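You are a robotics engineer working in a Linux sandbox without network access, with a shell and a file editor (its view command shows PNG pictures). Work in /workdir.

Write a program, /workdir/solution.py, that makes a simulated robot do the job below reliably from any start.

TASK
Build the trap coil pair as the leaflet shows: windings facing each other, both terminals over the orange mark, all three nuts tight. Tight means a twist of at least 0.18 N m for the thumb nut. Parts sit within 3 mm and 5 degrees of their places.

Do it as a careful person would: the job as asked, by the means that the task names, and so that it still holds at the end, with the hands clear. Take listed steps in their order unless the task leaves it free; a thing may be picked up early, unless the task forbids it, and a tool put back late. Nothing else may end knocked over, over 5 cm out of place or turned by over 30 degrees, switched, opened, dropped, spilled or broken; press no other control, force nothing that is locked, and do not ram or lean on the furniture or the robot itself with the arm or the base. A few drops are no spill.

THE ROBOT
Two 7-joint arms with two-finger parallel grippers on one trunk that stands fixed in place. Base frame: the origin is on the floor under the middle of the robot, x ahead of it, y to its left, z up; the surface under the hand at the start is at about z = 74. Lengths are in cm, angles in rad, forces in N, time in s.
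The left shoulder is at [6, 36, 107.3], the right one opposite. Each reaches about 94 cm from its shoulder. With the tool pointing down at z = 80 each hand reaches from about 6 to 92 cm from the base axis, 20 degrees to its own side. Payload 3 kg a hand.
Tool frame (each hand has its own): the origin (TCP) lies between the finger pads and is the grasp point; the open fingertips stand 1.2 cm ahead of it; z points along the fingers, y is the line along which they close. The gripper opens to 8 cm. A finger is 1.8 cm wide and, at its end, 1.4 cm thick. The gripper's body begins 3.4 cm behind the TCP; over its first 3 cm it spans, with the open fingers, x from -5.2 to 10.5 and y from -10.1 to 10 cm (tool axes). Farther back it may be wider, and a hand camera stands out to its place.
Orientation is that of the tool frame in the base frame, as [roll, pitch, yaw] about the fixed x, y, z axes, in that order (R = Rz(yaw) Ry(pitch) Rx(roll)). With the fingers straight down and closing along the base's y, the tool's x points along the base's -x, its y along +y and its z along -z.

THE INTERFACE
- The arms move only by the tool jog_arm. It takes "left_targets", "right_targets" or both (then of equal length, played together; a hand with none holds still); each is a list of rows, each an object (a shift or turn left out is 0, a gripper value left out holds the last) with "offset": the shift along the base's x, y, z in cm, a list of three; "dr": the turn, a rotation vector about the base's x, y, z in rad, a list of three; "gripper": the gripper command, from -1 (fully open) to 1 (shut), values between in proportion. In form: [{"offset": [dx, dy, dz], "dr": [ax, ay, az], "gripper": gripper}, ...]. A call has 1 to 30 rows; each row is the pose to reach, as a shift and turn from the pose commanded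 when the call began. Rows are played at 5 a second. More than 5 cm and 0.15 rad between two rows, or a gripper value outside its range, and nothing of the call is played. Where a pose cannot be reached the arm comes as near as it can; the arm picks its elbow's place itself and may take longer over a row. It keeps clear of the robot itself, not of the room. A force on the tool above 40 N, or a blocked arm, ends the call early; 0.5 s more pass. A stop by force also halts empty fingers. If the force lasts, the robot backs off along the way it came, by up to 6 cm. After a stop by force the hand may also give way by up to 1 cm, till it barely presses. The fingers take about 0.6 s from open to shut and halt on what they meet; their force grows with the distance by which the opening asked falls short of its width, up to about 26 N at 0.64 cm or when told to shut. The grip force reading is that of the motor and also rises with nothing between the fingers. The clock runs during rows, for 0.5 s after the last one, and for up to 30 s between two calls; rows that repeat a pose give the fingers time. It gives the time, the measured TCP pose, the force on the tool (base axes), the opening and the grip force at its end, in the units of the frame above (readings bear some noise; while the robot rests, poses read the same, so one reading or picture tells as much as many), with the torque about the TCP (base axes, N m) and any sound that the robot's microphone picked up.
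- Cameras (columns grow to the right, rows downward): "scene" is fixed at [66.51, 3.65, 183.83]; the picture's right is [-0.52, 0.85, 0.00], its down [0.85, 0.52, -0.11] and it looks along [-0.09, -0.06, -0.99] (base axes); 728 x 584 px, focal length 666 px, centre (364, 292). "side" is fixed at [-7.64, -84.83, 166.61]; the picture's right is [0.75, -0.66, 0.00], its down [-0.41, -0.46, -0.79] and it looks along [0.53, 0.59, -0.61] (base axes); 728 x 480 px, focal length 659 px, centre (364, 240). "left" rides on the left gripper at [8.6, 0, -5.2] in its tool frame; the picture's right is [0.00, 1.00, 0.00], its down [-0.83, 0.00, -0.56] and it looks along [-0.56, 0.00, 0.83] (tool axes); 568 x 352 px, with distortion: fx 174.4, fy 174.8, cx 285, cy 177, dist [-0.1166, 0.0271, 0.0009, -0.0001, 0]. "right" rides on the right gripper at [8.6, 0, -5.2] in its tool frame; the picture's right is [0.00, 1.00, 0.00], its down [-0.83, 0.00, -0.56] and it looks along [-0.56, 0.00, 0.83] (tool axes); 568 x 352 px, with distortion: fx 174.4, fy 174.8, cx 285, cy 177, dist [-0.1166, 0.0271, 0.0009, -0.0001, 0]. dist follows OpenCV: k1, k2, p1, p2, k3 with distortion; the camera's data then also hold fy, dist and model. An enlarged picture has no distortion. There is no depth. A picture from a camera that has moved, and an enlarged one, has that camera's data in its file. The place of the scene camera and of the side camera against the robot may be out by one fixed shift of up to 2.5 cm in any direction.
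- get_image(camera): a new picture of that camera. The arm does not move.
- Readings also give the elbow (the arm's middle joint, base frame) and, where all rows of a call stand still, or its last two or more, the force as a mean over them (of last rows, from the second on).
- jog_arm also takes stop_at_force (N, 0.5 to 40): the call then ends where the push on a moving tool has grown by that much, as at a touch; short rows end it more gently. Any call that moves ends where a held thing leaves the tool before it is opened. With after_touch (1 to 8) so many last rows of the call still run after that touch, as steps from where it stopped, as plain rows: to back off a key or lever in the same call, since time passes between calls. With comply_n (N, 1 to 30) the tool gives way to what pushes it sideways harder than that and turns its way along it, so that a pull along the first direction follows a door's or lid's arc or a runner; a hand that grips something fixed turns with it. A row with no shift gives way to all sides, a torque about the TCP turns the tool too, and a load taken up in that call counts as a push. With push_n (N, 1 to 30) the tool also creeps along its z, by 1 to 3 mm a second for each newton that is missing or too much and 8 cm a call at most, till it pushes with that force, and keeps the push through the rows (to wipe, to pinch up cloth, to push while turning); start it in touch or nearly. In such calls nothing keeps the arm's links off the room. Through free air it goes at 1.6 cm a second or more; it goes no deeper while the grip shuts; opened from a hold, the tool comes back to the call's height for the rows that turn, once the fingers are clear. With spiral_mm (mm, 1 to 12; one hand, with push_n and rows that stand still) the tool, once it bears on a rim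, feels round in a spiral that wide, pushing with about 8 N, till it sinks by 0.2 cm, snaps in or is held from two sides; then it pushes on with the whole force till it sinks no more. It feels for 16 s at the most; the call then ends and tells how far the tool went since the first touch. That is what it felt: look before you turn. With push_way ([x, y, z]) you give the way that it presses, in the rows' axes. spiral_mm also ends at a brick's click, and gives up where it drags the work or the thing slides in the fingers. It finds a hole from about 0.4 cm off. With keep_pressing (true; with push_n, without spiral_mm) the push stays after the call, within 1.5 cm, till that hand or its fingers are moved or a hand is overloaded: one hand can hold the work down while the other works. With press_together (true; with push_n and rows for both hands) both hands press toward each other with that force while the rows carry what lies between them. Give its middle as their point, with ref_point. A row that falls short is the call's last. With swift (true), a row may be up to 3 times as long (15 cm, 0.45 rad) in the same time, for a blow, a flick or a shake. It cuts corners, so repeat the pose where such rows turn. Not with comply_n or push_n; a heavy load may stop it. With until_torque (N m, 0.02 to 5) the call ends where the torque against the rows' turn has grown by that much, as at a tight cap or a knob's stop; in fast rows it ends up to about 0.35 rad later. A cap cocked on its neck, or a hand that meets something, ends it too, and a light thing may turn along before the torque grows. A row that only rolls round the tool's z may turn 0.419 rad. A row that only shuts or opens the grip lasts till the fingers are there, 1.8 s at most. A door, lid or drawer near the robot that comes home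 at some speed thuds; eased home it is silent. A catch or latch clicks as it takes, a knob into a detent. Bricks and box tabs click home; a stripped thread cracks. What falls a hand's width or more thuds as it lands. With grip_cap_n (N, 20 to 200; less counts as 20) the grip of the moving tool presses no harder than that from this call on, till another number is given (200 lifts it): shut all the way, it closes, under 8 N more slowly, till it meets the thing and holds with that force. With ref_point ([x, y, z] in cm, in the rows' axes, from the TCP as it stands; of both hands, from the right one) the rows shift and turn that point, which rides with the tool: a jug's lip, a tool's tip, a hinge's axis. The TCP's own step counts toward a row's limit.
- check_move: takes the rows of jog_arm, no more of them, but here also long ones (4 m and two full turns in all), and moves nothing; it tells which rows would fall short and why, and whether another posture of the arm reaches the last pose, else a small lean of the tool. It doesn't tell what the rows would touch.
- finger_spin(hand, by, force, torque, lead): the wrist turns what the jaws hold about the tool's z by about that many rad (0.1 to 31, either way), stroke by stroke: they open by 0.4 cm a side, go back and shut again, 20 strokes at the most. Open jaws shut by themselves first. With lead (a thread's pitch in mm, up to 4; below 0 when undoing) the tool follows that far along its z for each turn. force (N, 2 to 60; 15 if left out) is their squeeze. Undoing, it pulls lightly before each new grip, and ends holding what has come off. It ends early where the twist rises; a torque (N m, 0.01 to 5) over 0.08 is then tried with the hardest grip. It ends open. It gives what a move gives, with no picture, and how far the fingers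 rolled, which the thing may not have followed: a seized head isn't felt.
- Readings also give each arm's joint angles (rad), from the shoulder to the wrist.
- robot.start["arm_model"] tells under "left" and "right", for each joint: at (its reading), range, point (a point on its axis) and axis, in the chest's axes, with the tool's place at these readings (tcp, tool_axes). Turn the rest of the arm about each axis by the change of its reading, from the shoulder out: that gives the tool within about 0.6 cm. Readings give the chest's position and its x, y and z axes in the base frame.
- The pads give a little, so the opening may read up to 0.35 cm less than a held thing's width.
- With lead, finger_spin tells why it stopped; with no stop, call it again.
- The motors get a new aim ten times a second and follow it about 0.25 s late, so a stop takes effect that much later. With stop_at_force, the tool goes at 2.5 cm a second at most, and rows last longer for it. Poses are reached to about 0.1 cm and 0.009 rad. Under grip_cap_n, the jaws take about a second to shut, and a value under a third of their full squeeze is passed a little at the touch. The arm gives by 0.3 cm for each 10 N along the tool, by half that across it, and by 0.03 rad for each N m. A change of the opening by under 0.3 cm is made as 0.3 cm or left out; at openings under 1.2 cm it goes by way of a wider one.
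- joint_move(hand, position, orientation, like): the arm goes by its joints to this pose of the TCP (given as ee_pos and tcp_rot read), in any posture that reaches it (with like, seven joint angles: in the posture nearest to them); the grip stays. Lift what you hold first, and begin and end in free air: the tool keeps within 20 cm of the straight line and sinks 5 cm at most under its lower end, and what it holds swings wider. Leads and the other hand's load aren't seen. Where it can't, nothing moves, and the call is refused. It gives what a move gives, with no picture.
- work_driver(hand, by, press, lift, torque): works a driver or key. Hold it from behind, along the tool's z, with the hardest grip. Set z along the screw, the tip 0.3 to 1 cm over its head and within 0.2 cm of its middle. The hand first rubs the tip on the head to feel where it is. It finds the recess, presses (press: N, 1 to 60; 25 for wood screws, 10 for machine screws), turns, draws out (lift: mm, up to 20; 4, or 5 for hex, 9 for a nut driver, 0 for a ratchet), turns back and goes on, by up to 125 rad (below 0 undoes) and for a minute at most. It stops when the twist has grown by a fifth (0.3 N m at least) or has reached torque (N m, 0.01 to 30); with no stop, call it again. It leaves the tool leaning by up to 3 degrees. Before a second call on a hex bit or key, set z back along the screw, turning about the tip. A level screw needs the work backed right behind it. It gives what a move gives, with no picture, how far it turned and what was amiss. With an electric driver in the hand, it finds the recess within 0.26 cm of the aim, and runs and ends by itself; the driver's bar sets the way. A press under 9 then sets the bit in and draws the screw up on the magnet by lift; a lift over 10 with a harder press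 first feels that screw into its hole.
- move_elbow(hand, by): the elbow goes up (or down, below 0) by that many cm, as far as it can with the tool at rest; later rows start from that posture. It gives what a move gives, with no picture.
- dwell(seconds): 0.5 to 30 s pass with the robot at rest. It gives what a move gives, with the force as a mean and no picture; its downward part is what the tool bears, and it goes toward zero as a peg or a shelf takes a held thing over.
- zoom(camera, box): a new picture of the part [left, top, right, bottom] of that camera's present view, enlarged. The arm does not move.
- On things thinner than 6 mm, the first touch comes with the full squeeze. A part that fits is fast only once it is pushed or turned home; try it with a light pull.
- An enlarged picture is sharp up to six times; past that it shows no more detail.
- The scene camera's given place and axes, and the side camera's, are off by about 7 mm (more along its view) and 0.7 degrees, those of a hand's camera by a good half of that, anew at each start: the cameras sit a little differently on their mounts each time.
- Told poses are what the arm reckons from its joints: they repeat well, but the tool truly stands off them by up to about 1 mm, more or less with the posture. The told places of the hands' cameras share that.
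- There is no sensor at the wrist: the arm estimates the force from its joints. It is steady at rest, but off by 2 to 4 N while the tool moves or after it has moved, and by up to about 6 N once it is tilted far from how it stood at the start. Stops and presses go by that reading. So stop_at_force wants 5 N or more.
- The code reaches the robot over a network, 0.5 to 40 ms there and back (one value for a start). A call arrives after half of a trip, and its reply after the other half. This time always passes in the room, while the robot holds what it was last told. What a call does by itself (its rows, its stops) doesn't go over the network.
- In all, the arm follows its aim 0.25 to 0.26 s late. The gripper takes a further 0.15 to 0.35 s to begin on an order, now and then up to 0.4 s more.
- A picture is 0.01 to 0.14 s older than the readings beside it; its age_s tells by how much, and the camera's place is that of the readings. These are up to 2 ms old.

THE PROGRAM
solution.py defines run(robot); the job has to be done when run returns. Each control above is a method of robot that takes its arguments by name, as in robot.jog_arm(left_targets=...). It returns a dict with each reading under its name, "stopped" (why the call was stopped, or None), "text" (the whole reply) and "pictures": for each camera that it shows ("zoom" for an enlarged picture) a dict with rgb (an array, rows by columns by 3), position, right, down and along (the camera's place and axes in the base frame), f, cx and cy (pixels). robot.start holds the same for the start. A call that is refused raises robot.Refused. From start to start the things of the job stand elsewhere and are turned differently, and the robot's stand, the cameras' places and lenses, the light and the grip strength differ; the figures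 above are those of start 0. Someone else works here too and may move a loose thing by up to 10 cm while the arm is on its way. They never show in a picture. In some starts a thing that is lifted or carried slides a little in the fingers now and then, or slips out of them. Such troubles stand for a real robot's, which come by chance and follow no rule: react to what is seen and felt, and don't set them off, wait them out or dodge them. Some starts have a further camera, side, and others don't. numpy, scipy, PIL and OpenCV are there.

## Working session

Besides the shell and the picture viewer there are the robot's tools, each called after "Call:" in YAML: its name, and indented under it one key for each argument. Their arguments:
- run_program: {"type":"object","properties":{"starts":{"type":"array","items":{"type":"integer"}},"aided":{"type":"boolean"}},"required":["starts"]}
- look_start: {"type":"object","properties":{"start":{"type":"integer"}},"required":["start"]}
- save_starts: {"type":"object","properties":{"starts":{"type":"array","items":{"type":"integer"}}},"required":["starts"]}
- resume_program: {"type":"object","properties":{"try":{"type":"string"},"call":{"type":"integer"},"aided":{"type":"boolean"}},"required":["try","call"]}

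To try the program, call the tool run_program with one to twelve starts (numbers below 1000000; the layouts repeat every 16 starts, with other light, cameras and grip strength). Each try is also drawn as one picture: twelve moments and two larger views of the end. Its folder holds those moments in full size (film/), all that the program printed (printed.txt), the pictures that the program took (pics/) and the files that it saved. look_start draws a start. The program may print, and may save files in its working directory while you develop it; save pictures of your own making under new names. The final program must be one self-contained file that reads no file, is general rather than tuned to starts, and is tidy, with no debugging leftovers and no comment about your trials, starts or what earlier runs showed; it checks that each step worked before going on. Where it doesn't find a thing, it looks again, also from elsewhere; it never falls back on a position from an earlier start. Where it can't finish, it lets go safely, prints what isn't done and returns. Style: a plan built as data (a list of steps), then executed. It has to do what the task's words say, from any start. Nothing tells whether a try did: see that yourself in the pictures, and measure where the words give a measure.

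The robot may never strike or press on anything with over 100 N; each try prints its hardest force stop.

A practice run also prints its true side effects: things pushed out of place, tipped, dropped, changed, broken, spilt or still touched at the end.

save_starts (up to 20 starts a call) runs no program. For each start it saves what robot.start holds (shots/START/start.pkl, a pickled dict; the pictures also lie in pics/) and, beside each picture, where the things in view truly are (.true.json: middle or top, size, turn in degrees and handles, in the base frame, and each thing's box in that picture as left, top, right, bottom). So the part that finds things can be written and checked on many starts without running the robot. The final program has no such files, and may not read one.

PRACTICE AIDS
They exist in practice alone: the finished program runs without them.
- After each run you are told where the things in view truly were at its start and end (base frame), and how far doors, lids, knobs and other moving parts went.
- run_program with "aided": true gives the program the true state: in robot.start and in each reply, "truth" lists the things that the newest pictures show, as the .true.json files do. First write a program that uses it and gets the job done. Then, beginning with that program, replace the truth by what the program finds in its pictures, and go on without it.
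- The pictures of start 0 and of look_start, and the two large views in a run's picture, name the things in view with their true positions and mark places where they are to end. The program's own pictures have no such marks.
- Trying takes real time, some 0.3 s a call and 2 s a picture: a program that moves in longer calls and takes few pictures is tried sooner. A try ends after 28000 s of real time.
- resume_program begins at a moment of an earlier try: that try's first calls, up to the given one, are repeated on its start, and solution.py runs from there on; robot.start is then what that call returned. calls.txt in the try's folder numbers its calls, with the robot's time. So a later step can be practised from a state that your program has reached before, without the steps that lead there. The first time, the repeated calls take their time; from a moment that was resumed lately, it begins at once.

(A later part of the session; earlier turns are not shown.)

```bash
cd /workdir && cat parts/00_head.py parts/10_shapes.py parts/20_vision.py
```

```text
"""Build the trap coil pair: lower coil, cell, three spacers, upper coil, three nuts.

Parts are found by fitting their known shapes to the camera pictures. Lengths are in cm,
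angles in rad, forces in N; a pose is a 4 x 4 matrix in the robot's base frame.
"""
import functools
import itertools
from collections import namedtuple
from dataclasses import dataclass

import cv2
import numpy as np
from scipy.spatial import ConvexHull, cKDTree
from scipy.spatial.transform import Rotation

TABLE = 74.0
UP = np.array([0.0, 0.0, 1.0])
DEG = np.pi / 180


# ---------------------------------------------------------------- poses

def pose(origin=(0, 0, 0), rotvec=(0, 0, 0)):
    T = np.eye(4)
    T[:3, :3] = cv2.Rodrigues(np.array(rotvec, float))[0]
    T[:3, 3] = origin
    return T


def shift(x=0.0, y=0.0, z=0.0):
    return pose((x, y, z))


def turn(x=0.0, y=0.0, z=0.0):
    return pose(rotvec=(x, y, z))


def inv(T):
    return np.linalg.inv(T)


def apply(T, points):
    return np.asarray(points, float) @ T[:3, :3].T + T[:3, 3]


def rotvec(T):
    return Rotation.from_matrix(T[:3, :3]).as_rotvec()


def wrap(angle):
    return (angle + np.pi) % (2 * np.pi) - np.pi


def unit(v):
    return v / np.maximum(np.linalg.norm(v, axis=-1, keepdims=True), 1e-9)


def around(radius, angles):
    return radius * np.stack([np.cos(angles), np.sin(angles)], -1)


def apart(A, B):
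    """Level distance between the origins of two poses."""
    return float(np.hypot(*(A[:2, 3] - B[:2, 3])))


def between(a, b):
    """Angle between two directions."""
    return float(np.arccos(np.clip(unit(a) @ unit(b), -1, 1)))


# ---------------------------------------------------------------- shapes

def rectangle(x0, x1, y0, y1):
    return [(x0, y0), (x1, y0), (x1, y1), (x0, y1)]


def square(half):
    return rectangle(-half, half, -half, half)


def trace(outline, step):
    """Points and tangents along a circle (x, y, radius) or a polygon."""
    if np.ndim(outline) == 1:
        count = max(12, int(2 * np.pi * outline[2] / step))
        angles = np.arange(count) * 2 * np.pi / count
        return outline[:2] + around(outline[2], angles), around(1, angles + np.pi / 2)
    points, tangents = [], []
    for a, b in zip(outline, np.roll(outline, -1, 0)):
        count = max(1, round(np.linalg.norm(b - a) / step))
        points.append(a + (b - a) * (np.arange(count)[:, None] + 0.5) / count)
        tangents.append(np.tile(unit(b - a), (count, 1)))
    return np.vstack(points), np.vstack(tangents)


def at_height(xy, z):
    return np.column_stack([xy, np.full(len(xy), float(z))])


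def circle_span(start, way, circle, radius):
    """Where rays enter and leave an endless upright cylinder."""
    p, d = start[:, :2] - circle[:2], way[:, :2]
    a, b = (d * d).sum(1) + 1e-12, (p * d).sum(1)
    square_root = b * b - a * ((p * p).sum(1) - radius ** 2)
    root = np.where(square_root > 0, np.sqrt(np.abs(square_root)), -np.inf)
    return (-b - root) / a, (-b + root) / a


class Prism:
    """A circle or convex polygon drawn out from z0 to z1, with round holes through it.

    `edges` names those that show in pictures: bottom, top and sides.
    """

    def __init__(self, outline, z0, z1, colour=None, holes=(), edges="bts", step=0.6):
        self.z0, self.z1, self.colour, self.edges = z0, z1, colour, edges
        self.outline = np.array(outline, float)
        self.holes = [np.array(hole, float) for hole in holes]
        self.round = self.outline.ndim == 1
        self.planes = np.array([[0, 0, 1, -z1], [0, 0, -1, z0]], float)
        if not self.round:
            hull = ConvexHull(self.outline)
            self.outline = self.outline[hull.vertices]
            self.planes = np.vstack([self.planes, np.insert(hull.equations, 2, 0, 1)])
        rims = [trace(line, step / 6) for line in [self.outline] + self.holes]
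        self.rim, self.rim_way = (np.vstack(part) for part in zip(*rims))
        wall = np.vstack([trace(line, step)[0] for line in [self.outline] + self.holes])
        face = np.array(list(itertools.product(*(
            np.linspace(a, b, int((b - a) / step) + 4) for a, b in zip(wall.min(0), wall.max(0))))))
        face = face[self.flat_distance(face) < -0.1]
        levels = np.linspace(z0, z1, int((z1 - z0) / step) + 3)
        self.skin = np.vstack([at_height(face, z0), at_height(face, z1)]
                              + [at_height(wall, z) for z in levels[1:-1]])
        self.cloud = np.vstack([self.skin, at_height(wall, z0), at_height(wall, z1)])

    def flat_distance(self, xy):
        if self.round:
            distance = np.hypot(*(xy - self.outline[:2]).T) - self.outline[2]
        else:
            distance = (xy @ self.planes[2:, :2].T + self.planes[2:, 3]).max(1)
        for hole in self.holes:
            distance = np.maximum(distance, hole[2] - np.hypot(*(xy - hole[:2]).T))
        return distance

    def distance(self, points):
        flat = self.flat_distance(points[:, :2])
        tall = np.maximum(self.z0 - points[:, 2], points[:, 2] - self.z1)
        return np.hypot(np.maximum(flat, 0), np.maximum(tall, 0)) + np.minimum(np.maximum(flat, tall), 0)

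    def hides(self, points, eye, grow):
        way = eye - points
        slope = way @ self.planes[:, :3].T + 1e-12
        cut = (grow - points @ self.planes[:, :3].T - self.planes[:, 3]) / slope
        enter, leave = np.where(slope < 0, cut, 0).max(1), np.where(slope > 0, cut, 1).min(1)
        if self.round:
            a, b = circle_span(points, way, self.outline, self.outline[2] + grow)
            enter, leave = np.maximum(enter, a), np.minimum(leave, b)
        hit = leave > enter
        for hole in self.holes:
            a, b = circle_span(points, way, hole, hole[2] - grow)
            hit &= (a > enter) | (b < leave)
        return hit

    def contour(self, eye):
        """Points and tangents of the edges, with the sides as they stand out for this eye."""
        lines = [(at_height(self.rim, z), at_height(self.rim_way, 0))
                 for z, letter in ((self.z0, "b"), (self.z1, "t")) if letter in self.edges]
        feet = self.outline if len(self.outline) == 4 else []
        if self.round:
            towards = eye[:2] - self.outline[:2]
            spread = np.arccos(min(1, self.outline[2] / max(np.hypot(*towards), 1e-6)))
            feet = self.outline[:2] + around(
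                self.outline[2], np.arctan2(towards[1], towards[0]) + np.array([-spread, spread]))
        levels = np.arange(self.z0 + 0.1, self.z1 - 0.05, 0.1)
        if "s" in self.edges:
            lines += [(np.column_stack([np.tile(foot, (len(levels), 1)), levels]),
                       np.tile(UP, (len(levels), 1))) for foot in feet]
        return lines


class Shape:
    """A rigid body made of prisms and other shapes, each given alone or as (piece, pose)."""

    def __init__(self, *pieces):
        self.pieces = []
        for piece in pieces:
            piece, T = piece if isinstance(piece, tuple) else (piece, np.eye(4))
            inner = piece.pieces if isinstance(piece, Shape) else [(piece, np.eye(4), None)]
            self.pieces += [(prism, T @ L, inv(T @ L)) for prism, L, _ in inner]
        self.cloud = np.vstack([apply(T, prism.cloud) for prism, T, _ in self.pieces])
        self.middle = (self.cloud.min(0) + self.cloud.max(0)) / 2
        self.radius = float(np.linalg.norm(self.cloud - self.middle, axis=1).max())

    def distance(self, points):
        return np.min([prism.distance(apply(back, points)) for prism, _, back in self.pieces], 0)

    def hides(self, points, eye, grow=-0.03):
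        return np.any([prism.hides(apply(back, points), apply(back, eye), grow)
                       for prism, _, back in self.pieces], 0)

    def contour(self, eye):
        lines = [(apply(T, points), ways @ T[:3, :3].T) for prism, T, back in self.pieces
                 for points, ways in prism.contour(apply(back, eye))]
        points, ways = (np.vstack(part) for part in zip(*lines))
        seen = ~self.hides(points, eye)
        return points[seen], ways[seen]

    def skin(self, eye):
        """The visible surface, as {colour: points}."""
        patches = {}
        for prism, T, _ in self.pieces:
            if prism.colour:
                patches.setdefault(prism.colour, []).append(apply(T, prism.skin))
        patches = {colour: np.vstack(points) for colour, points in patches.items()}
        return {colour: points[~self.hides(points, eye)] for colour, points in patches.items()}


# Base and coil have their origin under the middle of the stud circle, with mark and terminal at -y.
STUD_ANGLES = np.array([90, 210, 330]) * DEG
STUDS = around(6.2, STUD_ANGLES)
PLATE_TOP, POCKET_FLOOR, STUD_TOP = 1.5, 0.9, 10.3
FLANGE, COIL_HEIGHT, BORE, WINDING = 0.5, 1.8, 2.5, 4.85
SPACER_HEIGHT, CELL_HEIGHT, NUT_HEIGHT = 6.2, 5.6, 1.4
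STACK_TOP = PLATE_TOP + 2 * FLANGE + SPACER_HEIGHT
STAND_TOP, PEGS = 0.8, (-4.8, 0.0, 4.8)

STUD = Shape(Prism((0, 0, 0.3), PLATE_TOP, STUD_TOP - 0.25, "brass", edges="s", step=0.4),
             Prism((0, 0, 0.17), STUD_TOP - 0.25, STUD_TOP, edges="t", step=0.3))
BASE = Shape(
    Prism([(x, y) for x, ys in ((7.3, (-7, 8)), (8, (-6.3, 7.3))) for x in (x, -x) for y in ys],
          0, PLATE_TOP, "pale", step=1.0),
    Prism(square(1.65), PLATE_TOP, PLATE_TOP, edges="t"),
    Prism(rectangle(-2, 2, -7, -6.4), PLATE_TOP, PLATE_TOP + 0.01, "red", edges="t"),
    *((STUD, shift(*stud)) for stud in STUDS))
COIL_OUTLINE = np.vstack([stud + around(1.0, angle + np.arange(-2, 3) * 30 * DEG)
                          for stud, angle in zip(STUDS, STUD_ANGLES)]
                         + [around(5.2, np.arange(24) * 15 * DEG), [(-1.2, -6.2), (1.2, -6.2)]])
COIL = Shape(
    Prism(COIL_OUTLINE, 0, FLANGE, "lime", [(0, 0, BORE)] + [(*stud, 0.34) for stud in STUDS]),
    Prism((0, 0, WINDING), FLANGE, COIL_HEIGHT, "red", [(0, 0, 2.8)]),
    Prism((0, 0, 2.8), FLANGE, COIL_HEIGHT, None, [(0, 0, BORE)], edges="t"),
    Prism(rectangle(-1, 1, -6.1, -5.2), FLANGE, 1.5, "red"),
    Prism(rectangle(-1, 1, -6.1, -5.2), -0.01, 0, "red", edges="b"))
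TURNED_COIL = Shape((COIL, shift(z=COIL_HEIGHT) @ turn(y=np.pi)))
CELL = Shape(Prism(square(1.5), 0, 1.0, "glass"), Prism(square(1.2), 1.0, CELL_HEIGHT, "glass", edges="ts"))
SPACER = Shape(Prism((0, 0, 0.79), 0, SPACER_HEIGHT, "pale", [(0, 0, 0.33)], step=0.4))
NUT = Shape(Prism((0, 0, 0.9), 0, 0.5, None, [(0, 0, 0.3)], step=0.4),
            Prism((0, 0, 1.27), 0.5, NUT_HEIGHT, "brass", [(0, 0, 0.3)], step=0.4))
STAND = Shape(Prism(rectangle(-6.8, 6.8, -1.8, 1.8), 0, STAND_TOP, "dark"),
              *(Prism((x, 0, 0.25), STAND_TOP, 2.2, edges="") for x in PEGS))
# The leaflet has its origin at the middle of its lower edge and leans back along +x.
LEANING = pose((0, 0, 0.2), (0, -54 * DEG, 0))
LEAFLET = Shape((Prism(rectangle(0, 32.5, -21, 21), -0.3, 0, "pale", edges="t", step=1.5), LEANING))
LEAFLET_FOOT = Shape(
    *((Prism(rectangle(0.3, 4, *ys), -0.3, 0, "pale", step=0.9), LEANING) for ys in ((-21, -16), (16, 21))),
    *((Prism(rectangle(0.3, 4, *ys), -0.3, 0, "mat", step=0.9), LEANING) for ys in ((-24, -21), (21, 24))),
    Prism(rectangle(-2.5, -0.3, -21, 21), -0.1, 0, "mat", step=3.0))


def slab(x, y, z):
    return Prism(rectangle(*x, *y), *z, edges="", step=2.0)


# The bench's shelf and the instruments beyond its tape, from the near right corner of its top.
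FIXTURES = Shape(slab((50.5, 75), (-3, 110), (35, 39)), slab((27, 52), (69, 110), (0, 11)),
                 slab((52, 75), (66, 110), (0, 30)))


def fingers(opening):
    """Both fingers in the tool frame, each drawn in the y-z plane."""
    half = opening / 2
    pad = [(half, 1.2), (half + 1.35, 1.2), (half + 1.35, -0.6), (half, -0.6)]
    shank = [(half + 0.8, -0.6), (half + 1.4, -0.6), (half + 2.5, -2.3),
             (half + 2.5, -3.5), (half + 1.0, -3.5), (half + 1.0, -2.2)]
    across = pose(rotvec=unit(np.ones(3)) * 120 * DEG)
    return Shape(*((Prism(outline, -width, width, edges="", step=0.9), turn(z=side) @ across)
                   for outline, width in ((pad, 0.9), (shank, 1.05)) for side in (0, np.pi)))


PALM = Shape(slab((-1.7, 1.7), (-10.1, 10.1), (-5.0, -3.4)),
             Prism([(x, y) for w, h in ((2.0, 10.1), (2.7, 2.5)) for x in (w, -w) for y in (h, -h)],
                   -7.6, -4.4, edges="", step=2.0),
             Prism([(x, y) for w, h in ((2.2, 10.4), (3.2, 3.0)) for x in (w, -w) for y in (h, -h)],
                   -12.6, -7.6, edges="", step=2.0))
HAND = Shape(PALM,
             slab((-5.3, -2.6), (-1.7, 1.7), (-8.7, -4.6)),
             (slab((-1.5, 1.5), (-1.6, 1.6), (-1.4, 1.4)), pose((9.5, 0, -6.8), (0, -34 * DEG, 0))),
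             (slab((-3.8, 3.8), (-0.7, 0.7), (-0.7, 0.7)), pose((5.8, 0, -8.5), (0, -23 * DEG, 0))),
             Prism((0, 0, 9.5), -16.0, -11.5, edges="", step=3.0),
             Prism((0, 0, 5.5), -29.5, -16.0, edges="", step=3.0))


# ---------------------------------------------------------------- fitting shapes to pictures

def chroma(rgb):
    """log(R/G), log(B/G) and log G."""
    light = np.log(cv2.GaussianBlur(rgb.astype(np.float32), (0, 0), 0.7) + 6)
    return np.dstack([light[..., 0] - light[..., 1], light[..., 2] - light[..., 1], light[..., 1]])


def mat_colour(rgb):
    """The chroma of the green bench mat, which serves as a camera's white balance."""
    values = chroma(rgb)[::2, ::2].reshape(-1, 3)
    values = values[(values[:, 0] < -0.04) & (values[:, 1] < -0.08) & (values[:, 2] > 3.6)]
    mat = np.median(values, 0)
    for _ in range(4):
        mat = np.median(values[np.hypot(*(values[:, :2] - mat[:2]).T) < 0.08], 0)
    return mat


def gradients(light):
    smooth = cv2.GaussianBlur(light, (0, 0), 0.7)
    return (cv2.Sobel(smooth, cv2.CV_32F, 1, 0, scale=0.125),
            cv2.Sobel(smooth, cv2.CV_32F, 0, 1, scale=0.125))


def sample(image, uv):
    uv = np.asarray(uv, np.float32)
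    grid = uv if uv.ndim == 3 else uv[:, None]
    values = cv2.remap(image, grid[..., 0], grid[..., 1], cv2.INTER_LINEAR)
    return values if uv.ndim == 3 else values[:, 0]


# The shares of a shape's edges and colours that a picture bears out, and the share of it in sight.
Fit = namedtuple("Fit", "pose edges colour seen")
NO_FIT = Fit(None, 0.0, 0.0, 0.0)


def merit(fit):
    return fit.edges * (0.4 + 0.6 * fit.colour)


def camera_pose(picture):
    axes = np.column_stack([picture["right"], picture["down"], picture["along"]])
    return pose(picture["position"], Rotation.from_matrix(axes).as_rotvec())


class View:
    """One picture without distortion, with its camera's pose and what blocks its sight."""

    def __init__(self, picture, mount, mat, blockers=()):
        self.rgb, self.f, self.mat, self.blockers = picture["rgb"], picture["f"], mat, list(blockers)
        self.centre = np.array([picture["cx"], picture["cy"]]) - 0.5
        self.size = np.array(self.rgb.shape[1::-1])
        self.told = camera_pose(picture)
        self.camera = self.told @ mount
        self.light = np.log(self.rgb.astype(np.float32) + 25)
        self.gx, self.gy = gradients(self.light)
        self.noise = max(0.004, float(np.percentile(np.sqrt((self.gx ** 2 + self.gy ** 2).sum(2)), 35)))
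        self.colours, self.way_maps = self.classify(), {}

    def classify(self):
        red, blue, bright = np.moveaxis(chroma(self.rgb) - self.mat - (0.21, 0.11, 0), 2, 0)
        hue, depth = np.degrees(np.arctan2(-blue, red)) % 360, np.hypot(red, blue)
        lilac = (hue > 235) & (depth < 0.4)
        masks = dict(red=(hue > 15) & (hue < 59) & (depth > 0.27),
                     brass=(hue > 58) & (hue < 92) & (depth > 0.38),
                     lime=(hue > 105) & (hue < 145) & (depth > 0.33),
                     mat=(hue > 132) & (hue < 180) & (depth > 0.15) & (depth < 0.34),
                     pale=((depth < 0.15) | (hue < 100) & (depth < 0.25)) & (bright > -0.5),
                     glass=((depth < 0.17) | lilac) & (bright > -0.6),
                     dark=((depth < 0.2) | lilac) & (bright < -0.05))
        return {name: mask.astype(np.float32) for name, mask in masks.items()}

    @property
    def eye(self):
        return self.camera[:3, 3]

    def project(self, points):
        local = (points - self.eye) @ self.camera[:3, :3]
        return self.f * local[..., :2] / np.maximum(local[..., 2:], 1e-3) + self.centre

    def pixels_per_cm(self, point):
        return self.f / max(1.0, (point - self.eye) @ self.camera[:3, 2])

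    def shows(self, points, others=()):
        """Which points lie in the picture, hidden neither by the hand nor by `others`."""
        uv = self.project(points)
        seen = ((uv > 3) & (uv < self.size - 4)).all(1)
        for shape, T in self.blockers + list(others):
            back = inv(T)
            seen[seen] = ~shape.hides(apply(back, points[seen]), apply(back, self.eye), 0.06)
        return seen

    def share_shown(self, shape, T, others=()):
        return float(self.shows(apply(T, shape.cloud[::len(shape.cloud) // 300 + 1]), others).mean())

    def contour(self, shape, T, others, spacing):
        """Visible edge points and tangents in the shape's frame, about `spacing` pixels apart."""
        points, ways = shape.contour(apply(inv(T), self.eye))
        cells = np.column_stack([self.project(apply(T, points)) // spacing, points // 0.45])
        keep = np.unique(cells, axis=0, return_index=True)[1]
        keep = keep[self.shows(apply(T, points[keep]), others)]
        return points[keep], ways[keep]

    def normals(self, points, ways):
        along = unit(self.project(points + 0.01 * ways) - self.project(points))
        return along[..., ::-1] * (1, -1)

    def way_map(self, level):
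        """Direction of the edges (as a doubled angle) in the picture shrunk by 1.3 ** level."""
        if level not in self.way_maps:
            size = tuple(np.round(self.size / 1.3 ** level).astype(int).tolist())
            gx, gy = gradients(cv2.resize(self.light, size, interpolation=cv2.INTER_AREA))
            xx, yy, xy = (gx * gx).sum(2), (gy * gy).sum(2), (gx * gy).sum(2)
            weight = xx + yy + max(0.025, 2 * self.noise / 1.3 ** level) ** 2
            self.way_maps[level] = np.dstack([(xx - yy) / weight, 2 * xy / weight]), size / self.size
        return self.way_maps[level]

    def edge_offsets(self, points, ways, reach):
        """For each edge point: its normal, the pixels along that to the picture's edge, and a weight."""
        normal = self.normals(points, ways)
        steps = np.arange(-np.ceil(2 * reach) - 1, np.ceil(2 * reach) + 2) / 2
        uv = self.project(points)[:, None] + normal[:, None] * steps[:, None]
        gx, gy = sample(self.gx, uv), sample(self.gy, uv)
        nx, ny = normal[:, 0, None, None], normal[:, 1, None, None]
        across = np.linalg.norm(gx * nx + gy * ny, axis=2)
        along = np.linalg.norm(gy * nx - gx * ny, axis=2)
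        left, mid, right = across[:, :-2], across[:, 1:-1], across[:, 2:]
        peak = (mid >= left) & (mid > right) & (mid > 2.2 * self.noise) & (along[:, 1:-1] < 0.6 * mid)
        strength = peak * mid / (mid + 0.04)
        best = np.arange(len(mid)), (strength * np.exp(-(steps[1:-1] / reach) ** 2)).argmax(1)
        bend = np.minimum(left[best] - 2 * mid[best] + right[best], -1e-6)
        offset = steps[1:-1][best[1]] + np.clip(0.25 * (left[best] - right[best]) / bend, -0.3, 0.3)
        return normal, offset, strength[best]

    def slopes(self, points, normal, frame):
        """Pixels that edge points move along their normals per small shift and turn in `frame`."""
        local = (points - self.eye) @ self.camera[:3, :3]
        depth = local[:, 2:]
        pull = np.hstack([normal, -(normal * local[:, :2]).sum(1, keepdims=True) / depth])
        pull = self.f / depth * pull @ self.camera[:3, :3].T
        return np.hstack([pull @ frame[:3, :3], np.cross(points - frame[:3, 3], pull) @ frame[:3, :3]])

    def judge(self, shape, T, others=()):
        points, ways = self.contour(shape, T, others, 4)
        if len(points) < 12:
            return NO_FIT
        slack = max(1.0, 0.04 * self.pixels_per_cm(apply(T, shape.middle)))
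        _, offset, strength = self.edge_offsets(apply(T, points), ways @ T[:3, :3].T, slack + 0.5)
        shares = []
        for colour, skin in shape.skin(apply(inv(T), self.eye)).items():
            skin = apply(T, skin)
            skin = skin[self.shows(skin, others)]
            if len(skin) > 3:
                shares.append(sample(self.colours[colour], self.project(skin)).mean())
        return Fit(T, float(np.mean((strength > 0) & (np.abs(offset) < slack))),
                   float(np.mean(shares)) if shares else 0.0, self.share_shown(shape, T, others))

    def search(self, shape, T, frame, span, others, count):
        """The best poses on a grid within +-span (x, y, z, roll, pitch, yaw in `frame`), and its step."""
        middle = apply(T, shape.middle)
        lever = shape.radius * 0.8 + np.linalg.norm(middle - frame[:3, 3])
        extent = span * np.repeat([1, lever], 3)
        step = max(0.08, 1.2 / self.pixels_per_cm(middle))
        while np.prod(2 * np.round(extent / step) + 1) > 12000:
            step *= 1.1
        way_map, scale = self.way_map(
            max(0, round(np.log(step * self.pixels_per_cm(middle) / 1.2) / np.log(1.3))))
        points, ways = self.contour(shape, T, others, 3 / scale[0])
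        if len(points) < 12:
            return [], step
        thin = slice(None, None, len(points) // 200 + 1)
        local = inv(frame) @ T
        points, ways = apply(local, points[thin]), ways[thin] @ local[:3, :3].T
        axes = [np.linspace(-s, s, 2 * round(e / step) + 1) * (round(e / step) > 0)
                for s, e in zip(span, extent)]
        shifts, turns = (np.array(list(itertools.product(*half))) for half in (axes[:3], axes[3:]))
        scores = []
        for R in frame[:3, :3] @ Rotation.from_rotvec(turns).as_matrix():
            turned = points @ R.T + frame[:3, 3]
            nx, ny = self.normals(turned, ways @ R.T).T
            uv = self.project(turned + (shifts @ frame[:3, :3].T)[:, None])
            found = sample(way_map, (uv + 0.5) * scale - 0.5)
            scores.append((found[..., 0] * (nx * nx - ny * ny) + found[..., 1] * 2 * nx * ny).mean(1))
        scores = np.concatenate(scores)
        moves = np.hstack([np.tile(shifts, (len(turns), 1)), np.repeat(turns, len(shifts), 0)])
        best, top = [], scores.max()
        while len(best) < count and scores.max() > 0.7 * top > 0:
            move = moves[scores.argmax()]
            best.append(frame @ pose(move[:3], move[3:]) @ local)
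            scores[np.linalg.norm((moves - move) * np.repeat([1, lever], 3), axis=1) < 2.5 * step] = -1
        return best, step

    def refine(self, shape, T, frame, span, others, reach):
        """Slide and turn a shape, as far as `span` frees it, until its edges lie on the picture's."""
        free, total = span > 0, np.zeros(6)
        reach = max(2.0, reach * self.pixels_per_cm(apply(T, shape.middle)))
        for k, reach in enumerate(np.geomspace(reach, max(1.5, reach / 3), 7)):
            if k % 4 == 0:
                points, ways = self.contour(shape, T, others, 4)
                if len(points) < 12:
                    break
            world = apply(T, points)
            normal, offset, strength = self.edge_offsets(world, ways @ T[:3, :3].T, reach)
            slopes, move = self.slopes(world, normal, frame)[:, free], np.zeros(6)
            stiffness = 4 / span[free] ** 2
            for _ in range(3):
                weight = strength / (1 + ((offset - slopes @ move[free]) / (0.35 * reach)) ** 2)
                move[free] = np.linalg.solve(slopes.T * weight @ slopes + np.diag(stiffness),
                                             slopes.T * weight @ offset - stiffness * total[free])
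            total += move
            T = frame @ pose(move[:3], move[3:]) @ inv(frame) @ T
        return T

    def fit(self, shape, T, span, others=(), loose=0.0, frame=None, count=3):
        """The best fit of a shape near T: `span` is searched, `loose` may give while refining.

        Both are about the shape's middle, in the base's axes, unless a frame is given.
        """
        frame = pose(apply(T, shape.middle)) if frame is None else frame
        span = np.array(span, float)
        starts, step = self.search(shape, T, frame, span, others, count)
        fits = [self.judge(shape, self.refine(shape, S, frame, np.maximum(span, loose), others, 1.3 * step),
                           others) for S in starts]
        return max(fits, key=merit, default=NO_FIT)

    def level_map(self, image, xs, ys, offset):
        """An image's values at the points (x, y, 0) + offset of an even grid."""
        grid = np.column_stack([(0, ys[1] - ys[0], 0), (xs[1] - xs[0], 0, 0),
                                (xs[0], ys[0], 0) + offset - self.eye])
        lens = np.array([[self.f, 0, self.centre[0]], [0, self.f, self.centre[1]], [0, 0, 1]])
        return cv2.warpPerspective(image, lens @ self.camera[:3, :3].T @ grid, (len(ys), len(xs)),
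                                   flags=cv2.WARP_INVERSE_MAP | cv2.INTER_LINEAR)

    def uncovered(self, others):
        """A mask of the pixels that neither the hand nor `others` cover."""
        mask = np.ones(self.rgb.shape[:2], np.float32)
        for shape, T in self.blockers + list(others):
            for prism, L, _ in shape.pieces:
                uv = np.clip(self.project(apply(T @ L, prism.cloud)), -9999, 9999)
                cv2.fillConvexPoly(mask, cv2.convexHull(np.round(uv).astype(np.int32)), 0)
        return mask

    def spots(self, shape, poses, xs, ys, others, count):
        """Where on the bench a shape, in one of these poses, has its colours stand out in the picture."""
        uncovered, size = self.uncovered(others), min(shape.radius, 8)
        eye, width = self.eye - (xs.mean(), ys.mean(), TABLE), int(3 * size / (xs[1] - xs[0])) | 1
        scores = []
        for T in poses:
            maps = []
            for colour, points in shape.skin(apply(inv(T), eye)).items():
                mask = self.colours[colour] * uncovered
                points = points[np.unique(points // (size / 6), axis=0, return_index=True)[1]]
                maps += [self.level_map(mask, xs, ys, point + TABLE * UP) for point in apply(T, points)]
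            share = np.mean(maps, 0)
            scores.append(share - 0.7 * cv2.blur(share, (width, width)))
        score, which, found = np.max(scores, 0), np.argmax(scores, 0), []
        while len(found) < count and score.max() > 0.12:
            i, j = np.unravel_index(score.argmax(), score.shape)
            found.append(shift(xs[i], ys[j], TABLE) @ poses[which[i, j]])
            score[np.hypot(xs[:, None] - xs[i], ys - ys[j]) < min(shape.radius + 1, 4)] = 0
        return found

    def bench_corner(self):
        """The near right corner of the mat as a pose, or None where the picture lacks an edge."""
        xs, ys = np.arange(20, 90, 0.25), np.arange(-65, 45, 0.25)
        shown, mat = (self.level_map(image, xs, ys, TABLE * UP)
                      for image in (self.uncovered(()), self.colours["mat"] * self.uncovered(())))
        corner = []
        for axis, values in ((1, xs), (0, ys)):
            area, lines = mat.sum(axis), shown.sum(axis)
            rise = np.convolve(area, [1] * 6 + [-1] * 6, "same")
            rise[np.convolve(lines < 0.5 * np.roll(lines, -8), np.ones(12), "same") > 0] = 0
            first = np.flatnonzero(rise > max(150, 0.5 * rise.max()))
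            if not len(first) or area[:first[0] - 6].max(initial=0) > 0.3 * area.max():
                return None
            corner.append(values[first[0] + rise[first[0]:first[0] + 12].argmax()])
        return shift(*corner, TABLE)


def on_bench(T):
    return pose((*T[:2, 3], TABLE), (0, 0, np.arctan2(T[1, 0], T[0, 0])))


def fit_mount(views, poses, shape):
    """The mount of a camera under which a shape on the bench fits all its views, and the shape's pose.

    `poses` are where the shape seems to be in each view alone.
    """
    terms = np.vstack([np.hstack([-view.told[:3, :3], np.eye(3)[:, :2]]) for view in views])
    gaps = np.concatenate([T[:3, 3] - TABLE * UP for T in poses])
    *offset, x, y = np.linalg.lstsq(terms, gaps, rcond=None)[0]
    mount, T = pose(offset), shift(x, y, TABLE) @ pose(rotvec=rotvec(on_bench(poses[0])))
    stiffness, total = 1 / np.array([0.6] * 3 + [0.008] * 3 + [1, 1, 0.1]) ** 2, np.zeros(9)
    for reach in (7, 5, 4, 3, 2.5, 2, 1.5, 1.5):
        rows, offsets, strengths = [], [], []
        frame = pose(T[:3, 3])
        for view in views:
            view.camera = view.told @ mount
            points, ways = view.contour(shape, T, (), 4)
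            world = apply(T, points)
            normal, offset, strength = view.edge_offsets(world, ways @ T[:3, :3].T, reach)
            rows.append(np.hstack([-view.slopes(world, normal, view.camera),
                                   view.slopes(world, normal, frame)[:, [0, 1, 5]]]))
            offsets.append(offset)
            strengths.append(strength)
        slopes, offset, strength = np.vstack(rows), np.concatenate(offsets), np.concatenate(strengths)
        move = np.zeros(9)
        for _ in range(3):
            weight = 0.1 * strength / (1 + ((offset - slopes @ move) / (0.35 * reach)) ** 2)
            move = np.linalg.solve(slopes.T * weight @ slopes + np.diag(stiffness),
                                   slopes.T * weight @ offset - stiffness * total)
        total += move
        mount = mount @ pose(move[:3], move[3:6])
        T = frame @ pose((*move[6:8], 0), (0, 0, move[8])) @ inv(frame) @ T
    for view in views:
        view.camera = view.told @ mount
    return mount, T
```

```bash
cd /workdir && cat parts/30_kinds.py parts/40_robot.py parts/50_bench.py
```

```text
# ---------------------------------------------------------------- the things of the job

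class Trouble(Exception):
    """A step did not go as planned."""


# One way to lie on the bench: the poses to try, and by how much the yaw may differ from them.
Rest = namedtuple("Rest", "poses play")
# Where to pinch a part: the point between the pads, and the direction in which the fingers close.
Pinch = namedtuple("Pinch", "point closing")


def rest(T=np.eye(4), yaws=(0,), play=0):
    return Rest([turn(z=yaw * DEG) @ T for yaw in yaws], play * DEG)


def lying(length, height, tilt=90):
    return rest(shift(-length / 2, 0, height) @ turn(y=tilt * DEG), range(0, 360, 15), 12)


def axial(count):
    return [turn(z=2 * np.pi * k / count) for k in range(count)]


def ring_pinches(radius, height, angles):
    return [Pinch(np.array([*around(radius, angle * DEG), height]), np.array([*around(way, angle * DEG), 0]))
            for angle in angles for way in (1, -1)]


def axis_pinch(height):
    return [Pinch(height * UP, np.array([0.0, 1.0, 0.0]))]


@dataclass(frozen=True, eq=False)
class Kind:
    name: str
    shape: Shape
    rests: list
    count: int = 1
    sign: Shape = None  # the piece to look for by its colours, if not the whole shape
    symmetries: tuple = (np.eye(4),)
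    pinches: tuple = ()
    width: float = 0.0  # the fingers' opening on the part
    floor: float = 0.25  # how far the fingertips stay above the part's foot
    squeeze: float = 200.0
    entry: float = 0.0  # height of its foot over the base's when it meets what guides it


BASE_KIND = Kind("base", BASE, [rest(play=180)])
STAND_KIND = Kind("spacer stand", STAND, [rest(yaws=range(0, 180, 10), play=10)])
LEAFLET_KIND = Kind("leaflet", LEAFLET, [rest(yaws=range(-32, 33, 4), play=4)], sign=LEAFLET_FOOT)
LOWER_COIL = Kind("lower coil", COIL, [rest(play=180)], width=2.53, floor=FLANGE + 0.12, entry=STUD_TOP,
                  pinches=ring_pinches(3.6, 1.2, [a for a in range(0, 360, 4) if abs(a - 270) > 25]))
UPPER_COIL = Kind("upper coil", TURNED_COIL, [rest(play=180)], width=2.83,
                  entry=STUD_TOP - COIL_HEIGHT + FLANGE, pinches=ring_pinches(3.75, 1.3, (30, 150)))
CELL_KIND = Kind("cell", CELL, [rest(play=45), lying(CELL_HEIGHT, 1.55, 93.7)], symmetries=axial(4),
                 pinches=axis_pinch(4.9), width=2.37, squeeze=20, entry=PLATE_TOP)
SPACER_KIND = Kind("spacer", SPACER, [rest(), lying(SPACER_HEIGHT, 0.79)], 3, pinches=axis_pinch(5.5),
                   symmetries=[S @ F for S in axial(24) for F in (np.eye(4), pose(SPACER_HEIGHT * UP, (0, np.pi, 0)))],
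                   width=1.54, floor=0.15, entry=STUD_TOP)
NUT_KIND = Kind("nut", NUT, [rest()], 3, symmetries=axial(24), pinches=axis_pinch(0.95), width=2.5,
                floor=0.3, entry=STUD_TOP)
COILS = [UPPER_COIL, LOWER_COIL]
KINDS = [LEAFLET_KIND, BASE_KIND, UPPER_COIL, LOWER_COIL, STAND_KIND, SPACER_KIND, NUT_KIND, CELL_KIND]


@dataclass(eq=False)
class Thing:
    kind: Kind
    pose: np.ndarray
    shape: Shape

    @property
    def body(self):
        return self.shape, self.pose


# ---------------------------------------------------------------- arms and cameras

DOWN = turn(x=np.pi)
REACH, ROLL_RANGE = 70.8, 150 * DEG
ROW_SHIFT, ROW_TURN = 4.0, 0.135


def raised(T, height):
    return shift(z=height) @ T


def tool_pose(coordinates):
    x, y, z, lean_x, lean_y, yaw = coordinates
    return pose((x, y, z), (lean_x, lean_y, 0)) @ turn(z=yaw) @ DOWN


@functools.lru_cache(maxsize=None)
def fingers_at(millimetres):
    return fingers(millimetres / 10)


class Arm:
    def __init__(self, robot, side):
        self.robot, self.side, self.sign = robot, side, 1 if side == "left" else -1
        self.shoulder = np.add(robot.start["chest position"], robot.start["arm_model"][side]["point"][0])
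        self.home = tool_pose((40, 52 * self.sign, TABLE + 30, 0, 0, np.pi))
        self.held = None  # the thing between the fingers
        self.in_hand = None  # its pose in the tool frame
        self.sight_error = None  # what the camera gets wrong about that pose
        self.read(robot.start)

    def read(self, reply):
        angles = reply[f"{self.side}_tcp_rot"]
        self.tool = pose(reply[f"{self.side}_ee_pos"], Rotation.from_euler("xyz", angles).as_rotvec())
        self.opening = reply[f"{self.side}_opening"]
        self.stopped = reply["stopped"] or ""
        if self.held and ("left the tool" in self.stopped or self.opening < 0.5 * self.held.kind.width):
            name, self.held = self.held.kind.name, None
            raise Trouble(f"the {name} slipped out of the {self.side} hand")

    def middle_yaw(self, T):
        """The tool's yaw at which the wrist's roll is in the middle of its range."""
        out = T[:3, 3] - 20.7 * T[:3, 2] - self.shoulder
        return np.arctan2(out[1], out[0]) + np.pi - self.sign * np.pi / 4

    def coordinates(self, T):
        """Place, lean and yaw of a tool pose; straight lines in these keep the wrist within its range."""
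        x, z = T[:3, 0], T[:3, 2]
        lean = unit(np.array([z[1], -z[0]])) * between(z, -UP)
        level = x[:2] + z[:2] * x[2] / (1 - z[2] + 1e-9)
        middle = self.middle_yaw(T)
        return np.array([*T[:3, 3], *lean, middle + wrap(np.arctan2(level[1], level[0]) - middle)])

    def stretch(self, T):
        """The distance from the shoulder to the wrist."""
        way = T[:3, 2]
        out = T[:3, 3] - 20.7 * way - self.shoulder
        return np.linalg.norm(out - 8.8 * unit(out - (out @ way) * way))

    def overreaches(self, T):
        return not 24 < self.stretch(T) < REACH + 0.6

    def strain(self, T):
        """How awkward a tool pose is for this arm; infinite where it is out of reach."""
        stretch, lean = self.stretch(T), between(T[:3, 2], -UP)
        if not 26 < stretch < REACH or lean > 62 * DEG:
            return np.inf
        roll = abs(self.coordinates(T)[5] - self.middle_yaw(T)) / ROLL_RANGE
        if roll > 1:
            return np.inf
        across = max(0, -self.sign * T[1, 3] - 10) / 15
        return (max(0, stretch - 62) / 9) ** 2 + roll ** 4 + (lean / (25 * DEG)) ** 2 + across ** 2

    def jog(self, rows, **options):
        self.read(self.robot.jog_arm(**{f"{self.side}_targets": rows}, **options))

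    def glide(self, start, goal, count, **options):
        """Play one call along a straight line in tool coordinates, easing in and out."""
        shares = np.cumsum([0.3, 0.7] + [1] * max(0, count - 2) + [0.7, 0.3, 0])
        poses = [tool_pose(start + (goal - start) * share / shares[-1]) for share in shares]
        self.jog([dict(offset=(T[:3, 3] - self.tool[:3, 3]).tolist(), dr=rotvec(T @ inv(self.tool)).tolist())
                  for T in poses], **options)

    def move(self, T, guard=None, step=ROW_SHIFT):
        """Go straight to a pose. With a guard force, return whether a touch ended the move."""
        start, goal = self.coordinates(self.tool), self.coordinates(T)
        way = goal - start
        rows = max(np.linalg.norm(way[:3]) / step, (np.hypot(*way[3:5]) + abs(way[5])) / ROW_TURN, 0.1)
        calls = int(np.ceil(rows / 21))
        for k in range(1, calls + 1):
            self.glide(self.coordinates(self.tool), start + way * k / calls, int(np.ceil(rows / calls)),
                       **({"stop_at_force": guard} if guard else {}))
            if guard and "force" in self.stopped:
                return True
            if self.stopped:
                raise Trouble(f"the {self.side} arm was stopped: {self.stopped}")
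        if np.linalg.norm(self.tool[:3, 3] - T[:3, 3]) > 0.6 or between(self.tool[:3, 0], T[:3, 0]) > 0.05:
            raise Trouble(f"the {self.side} arm did not reach its pose")
        return False

    def settle(self, T, tip):
        """Correct the pose until the point `tip` of the tool frame is where T puts it."""
        for _ in range(3):
            error = apply(T, tip) - apply(self.tool, tip)
            twist = rotvec(T @ inv(self.tool))
            if np.hypot(*error[:2]) < 0.04 and np.linalg.norm(twist) < 0.006:
                break
            self.jog([dict(offset=(T[:3, 3] - self.tool[:3, 3]).tolist(), dr=twist.tolist())] * 2)

    def set_opening(self, width, **options):
        self.jog([dict(gripper=float(np.clip(1 - width / 4, -1, 1)))] * 2, **options)

    def let_go(self, width):
        self.held = None
        self.set_opening(width)

    def fingers(self, opening=None):
        return fingers_at(round(10 * (self.opening if opening is None else opening)))

    def load(self):
        """The held thing as a list of (shape, pose)."""
        return [(self.held.shape, self.tool @ self.in_hand)] if self.held else []


class Camera:
    def __init__(self, robot, name, arm=None):
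        self.robot, self.name, self.arm = robot, name, arm
        self.lens = robot.start["pictures"][name]
        self.mat = mat_colour(self.lens["rgb"])
        self.seat = inv(arm.tool) @ camera_pose(self.lens) if arm else camera_pose(self.lens)
        self.mount = np.eye(4)  # the true camera in the frame of the told one

    def box(self, points, margin):
        """The part of the picture that holds these points and `margin` cm round them."""
        lens, size = self.lens, np.array(self.lens["rgb"].shape[1::-1], float)
        local = apply(inv((self.arm.tool @ self.seat if self.arm else self.seat) @ self.mount), points)
        local[:, 2] = np.maximum(local[:, 2], 2.0)
        matrix = np.array([[lens["f"], 0, lens["cx"]], [0, lens.get("fy", lens["f"]), lens["cy"]], [0, 0, 1]])
        uv = cv2.projectPoints(local, np.zeros(3), np.zeros(3), matrix,
                               np.array(lens.get("dist", np.zeros(5)), float))[0][:, 0]
        scale = lens["f"] / local[:, 2].mean()
        low, high = np.clip(uv.min(0) - margin * scale, 0, size), np.clip(uv.max(0) + margin * scale, 0, size)
        half = size / 2 * np.clip(((high - low) / size).max(), max(1 / 5, scale / 50), 1)
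        middle = np.clip((low + high) / 2, half, size - half)
        return [*(middle - half), *(middle + half)]

    def view(self, shape=None, T=None, margin=2.0):
        """A new picture: of everything in sight, or enlarged on a shape."""
        box = [0, 0, *self.lens["rgb"].shape[1::-1]] if shape is None else self.box(apply(T, shape.cloud), margin)
        picture = self.robot.zoom(camera=self.name, box=[float(edge) for edge in box])["pictures"]["zoom"]
        hand = [(shape, self.arm.tool) for shape in (self.arm.fingers(), PALM)] if self.arm else []
        return View(picture, self.mount, self.mat, hand)


# ---------------------------------------------------------------- what stands where, and ways past it

LEVEL = TABLE + 12.0  # fingertips and loads travel at this height, over the tallest part
LEANS = np.array([0, 10, -10, 20, -20, 30, -30, 42, -42, 54, -54]) * DEG
AMPLE = 1.5


class Bench:
    """The things on the bench, as far as the cameras have shown them."""

    def __init__(self):
        self.corner = None
        self.things = []
        self.seated = {}  # name of a seat: (kind, pose in the base's frame)

    def of(self, kind):
        return [thing for thing in self.things if thing.kind is kind]

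    @property
    def base(self):
        return self.of(BASE_KIND)[0]

    def missing(self, kind):
        return kind.count - len(self.of(kind)) - sum(seated is kind for seated, _ in self.seated.values())

    def shape_of(self, kind, without=None):
        if kind is not BASE_KIND:
            return kind.shape
        return Shape(BASE, *((part.shape, T) for name, (part, T) in self.seated.items() if name != without))

    def seat(self, name, kind, T):
        self.seated[name] = kind, T
        self.base.shape = self.shape_of(BASE_KIND)

    def bodies(self, *without):
        return [(FIXTURES, self.corner)] + [thing.body for thing in self.things if thing not in without]

    def free_spot(self, part):
        """A place on the mat with room all round for a part."""
        spots = self.corner[:2, 3] + list(itertools.product(range(9, 34, 2), range(11, 56, 2)))
        taken = np.vstack([apply(T, shape.cloud[::5]) for shape, T in self.bodies(part)])
        room = cKDTree(taken[taken[:, 2] < LEVEL, :2]).query(spots)[0]
        best = np.minimum(room, 16) - 0.1 * np.hypot(*(spots - (52, 0)).T)
        return shift(*spots[best.argmax()], TABLE)


class Obstacles:
    def __init__(self, bodies):
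        self.large = [(shape, inv(T)) for shape, T in bodies if shape.radius > 15]
        self.small = [apply(T, shape.cloud) for shape, T in bodies if shape.radius <= 15]

    def gaps(self, bodies):
        """The distance from each obstacle to the nearest of these bodies, up to a little over AMPLE."""
        gaps = np.full(len(self.large) + len(self.small), AMPLE + 0.5)
        for shape, T in bodies:
            cloud, back = apply(T, shape.cloud), inv(T)
            low, high = cloud.min(0) - AMPLE, cloud.max(0) + AMPLE
            near = [points[((points > low) & (points < high)).all(1)] for points in self.small]
            gaps = np.minimum(gaps, [large.distance(apply(L, cloud)).min() for large, L in self.large]
                              + [shape.distance(apply(back, points)).min() if len(points) else np.inf
                                 for points in near])
        return gaps


def hand_at(arm, T, opening, load=None):
    """The bodies that move with the tool; `load` is a shape and its pose in the tool frame."""
    return [(HAND, T), (arm.fingers(opening), T)] + ([(load[0], T @ load[1])] if load else [])


def lowest(bodies):
    return min(apply(T, shape.cloud)[:, 2].min() for shape, T in bodies)


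def at_level(arm, T, opening, load=None):
    """The pose straight above T from which hand and load clear everything loose."""
    return raised(T, max(0.0, LEVEL - lowest(hand_at(arm, T, opening, load))))


def column_cost(arm, T, opening, load, measured, others):
    """How tight the way straight up from T is; infinite where it is blocked.

    `measured` is what the hand works on, known exactly; `others` need a wider berth.
    """
    if lowest(hand_at(arm, T, opening)) < TABLE + 0.1:
        return np.inf
    top = at_level(arm, T, opening, load)
    rise, worst = top[2, 3] - T[2, 3], 0.0
    for height in [h for h in (0, 1.5, 3, 5, 7.5) if h < rise] + [rise]:
        hand = hand_at(arm, raised(T, height), opening)
        close, wide = measured.gaps(hand), others.gaps(hand)
        if close.min(initial=1) < 0.12 or wide.min() < 0.4:
            return np.inf
        worst = max(worst, (np.maximum(0, AMPLE - np.concatenate([close, wide])) ** 2).sum())
    return 3 * worst if np.isfinite(arm.strain(top)) else np.inf


def grasps(part):
    """Tool poses in which the fingers can hold a part as it lies."""
    kind, foot = part.kind, lowest([part.body])
    for S, pinch in itertools.product(kind.symmetries, kind.pinches):
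        P = part.pose @ S
        point, closing = apply(P, pinch.point), P[:3, :3] @ pinch.closing
        if abs(closing[2]) > 0.13 or P[2, 2] < -0.5:
            continue
        upright = pose(point) @ turn(z=np.arctan2(closing[0], -closing[1])) @ DOWN
        for lean in LEANS:
            depth = max(0.3, 1.2 - (point[2] - foot - kind.floor - 0.9 * abs(np.sin(lean))) / np.cos(lean))
            if depth < 1.25:
                T = upright @ turn(y=lean) @ shift(z=-depth)
                yield T, inv(T) @ P


def best_goal(arm, kind, in_hand, target, symmetries, measured, others, limit=np.inf):
    """The cheapest way to bring a held part to a target: (cost, the turn of the part used)."""
    goals = [(target @ S @ inv(in_hand), S) for S in symmetries]
    best = np.inf, None
    for strain, k in sorted((arm.strain(T), k) for k, (T, _) in enumerate(goals)):
        if strain >= min(best[0], limit):
            break
        cost = strain + column_cost(arm, goals[k][0], kind.width + 1.1, (kind.shape, in_hand), measured, others)
        if cost < best[0]:
            best = cost, goals[k][1]
    return best


Move = namedtuple("Move", "arm part grasp in_hand")


def best_move(bench, arms, parts, target, symmetries, on_base):
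    """Which hand takes which part in which way, so that it can also put it on the target."""
    options = sorted(((arm.strain(T), Move(arm, part, T, in_hand))
                      for part in parts for T, in_hand in grasps(part) for arm in arms), key=lambda o: o[0])
    base = [bench.base] if on_base else []
    near = {part: (Obstacles([part.body]), Obstacles(bench.bodies(part))) for part in parts}
    far = Obstacles([thing.body for thing in base]), Obstacles(bench.bodies(*base, *parts[:len(parts) == 1]))
    best, best_cost, goal_costs = None, np.inf, {}
    for strain, move in options:
        if strain >= best_cost:
            break
        kind, style = move.part.kind, (move.arm, tuple(np.round(move.in_hand[:3].ravel() + 0.013, 1)))
        if style not in goal_costs:
            goal_costs[style] = best_goal(move.arm, kind, move.in_hand, target, symmetries, *far,
                                          best_cost - strain)[0]
        cost = strain + goal_costs[style]
        if cost < best_cost:
            cost += column_cost(move.arm, move.grasp, kind.width + 1.5, (kind.shape, move.in_hand),
                                *near[move.part])
        if cost < best_cost:
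            best, best_cost = move, cost
    return best


def leg_gap(arm, A, B, load, obstacles):
    """The least gap along the straight way between two poses; below zero where it leaves the arm's reach."""
    a, b = arm.coordinates(A), arm.coordinates(B)
    count = int(max(np.linalg.norm((b - a)[:3]) / 2.5, np.linalg.norm((b - a)[3:]) / 0.2)) + 2
    gap = np.inf
    for share in np.linspace(0, 1, count):
        T = tool_pose(a + (b - a) * share)
        if 0 < share < 1 and arm.overreaches(T):
            return -1.0
        gap = min(gap, obstacles.gaps(hand_at(arm, T, arm.opening, load)).min())
        if gap < 0:
            break
    return gap


def route(arm, goal, obstacles):
    """Poses that lead up from where the tool is and over everything to the level above a goal."""
    load = (arm.held.shape, arm.in_hand) if arm.held else None
    start, end = (at_level(arm, T, arm.opening, load) for T in (arm.tool, goal))
    needed = min(1.0, 0.9 * obstacles.gaps(hand_at(arm, start, arm.opening, load)
                                           + hand_at(arm, end, arm.opening, load)).min())
    for back, forth, lift in sorted(itertools.product((0, 7, 15), (0, 7, 15), (0, 4)), key=sum):
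        poses = [start, shift(-back, 0, lift) @ start, shift(-forth, 0, lift) @ end, end]
        if all(leg_gap(arm, A, B, load, obstacles) >= needed for A, B in zip(poses, poses[1:])):
            return [B for A, B in zip([arm.tool] + poses, poses) if not np.allclose(A, B, atol=0.02)]
    raise Trouble(f"there is no free way for the {arm.side} hand")
```

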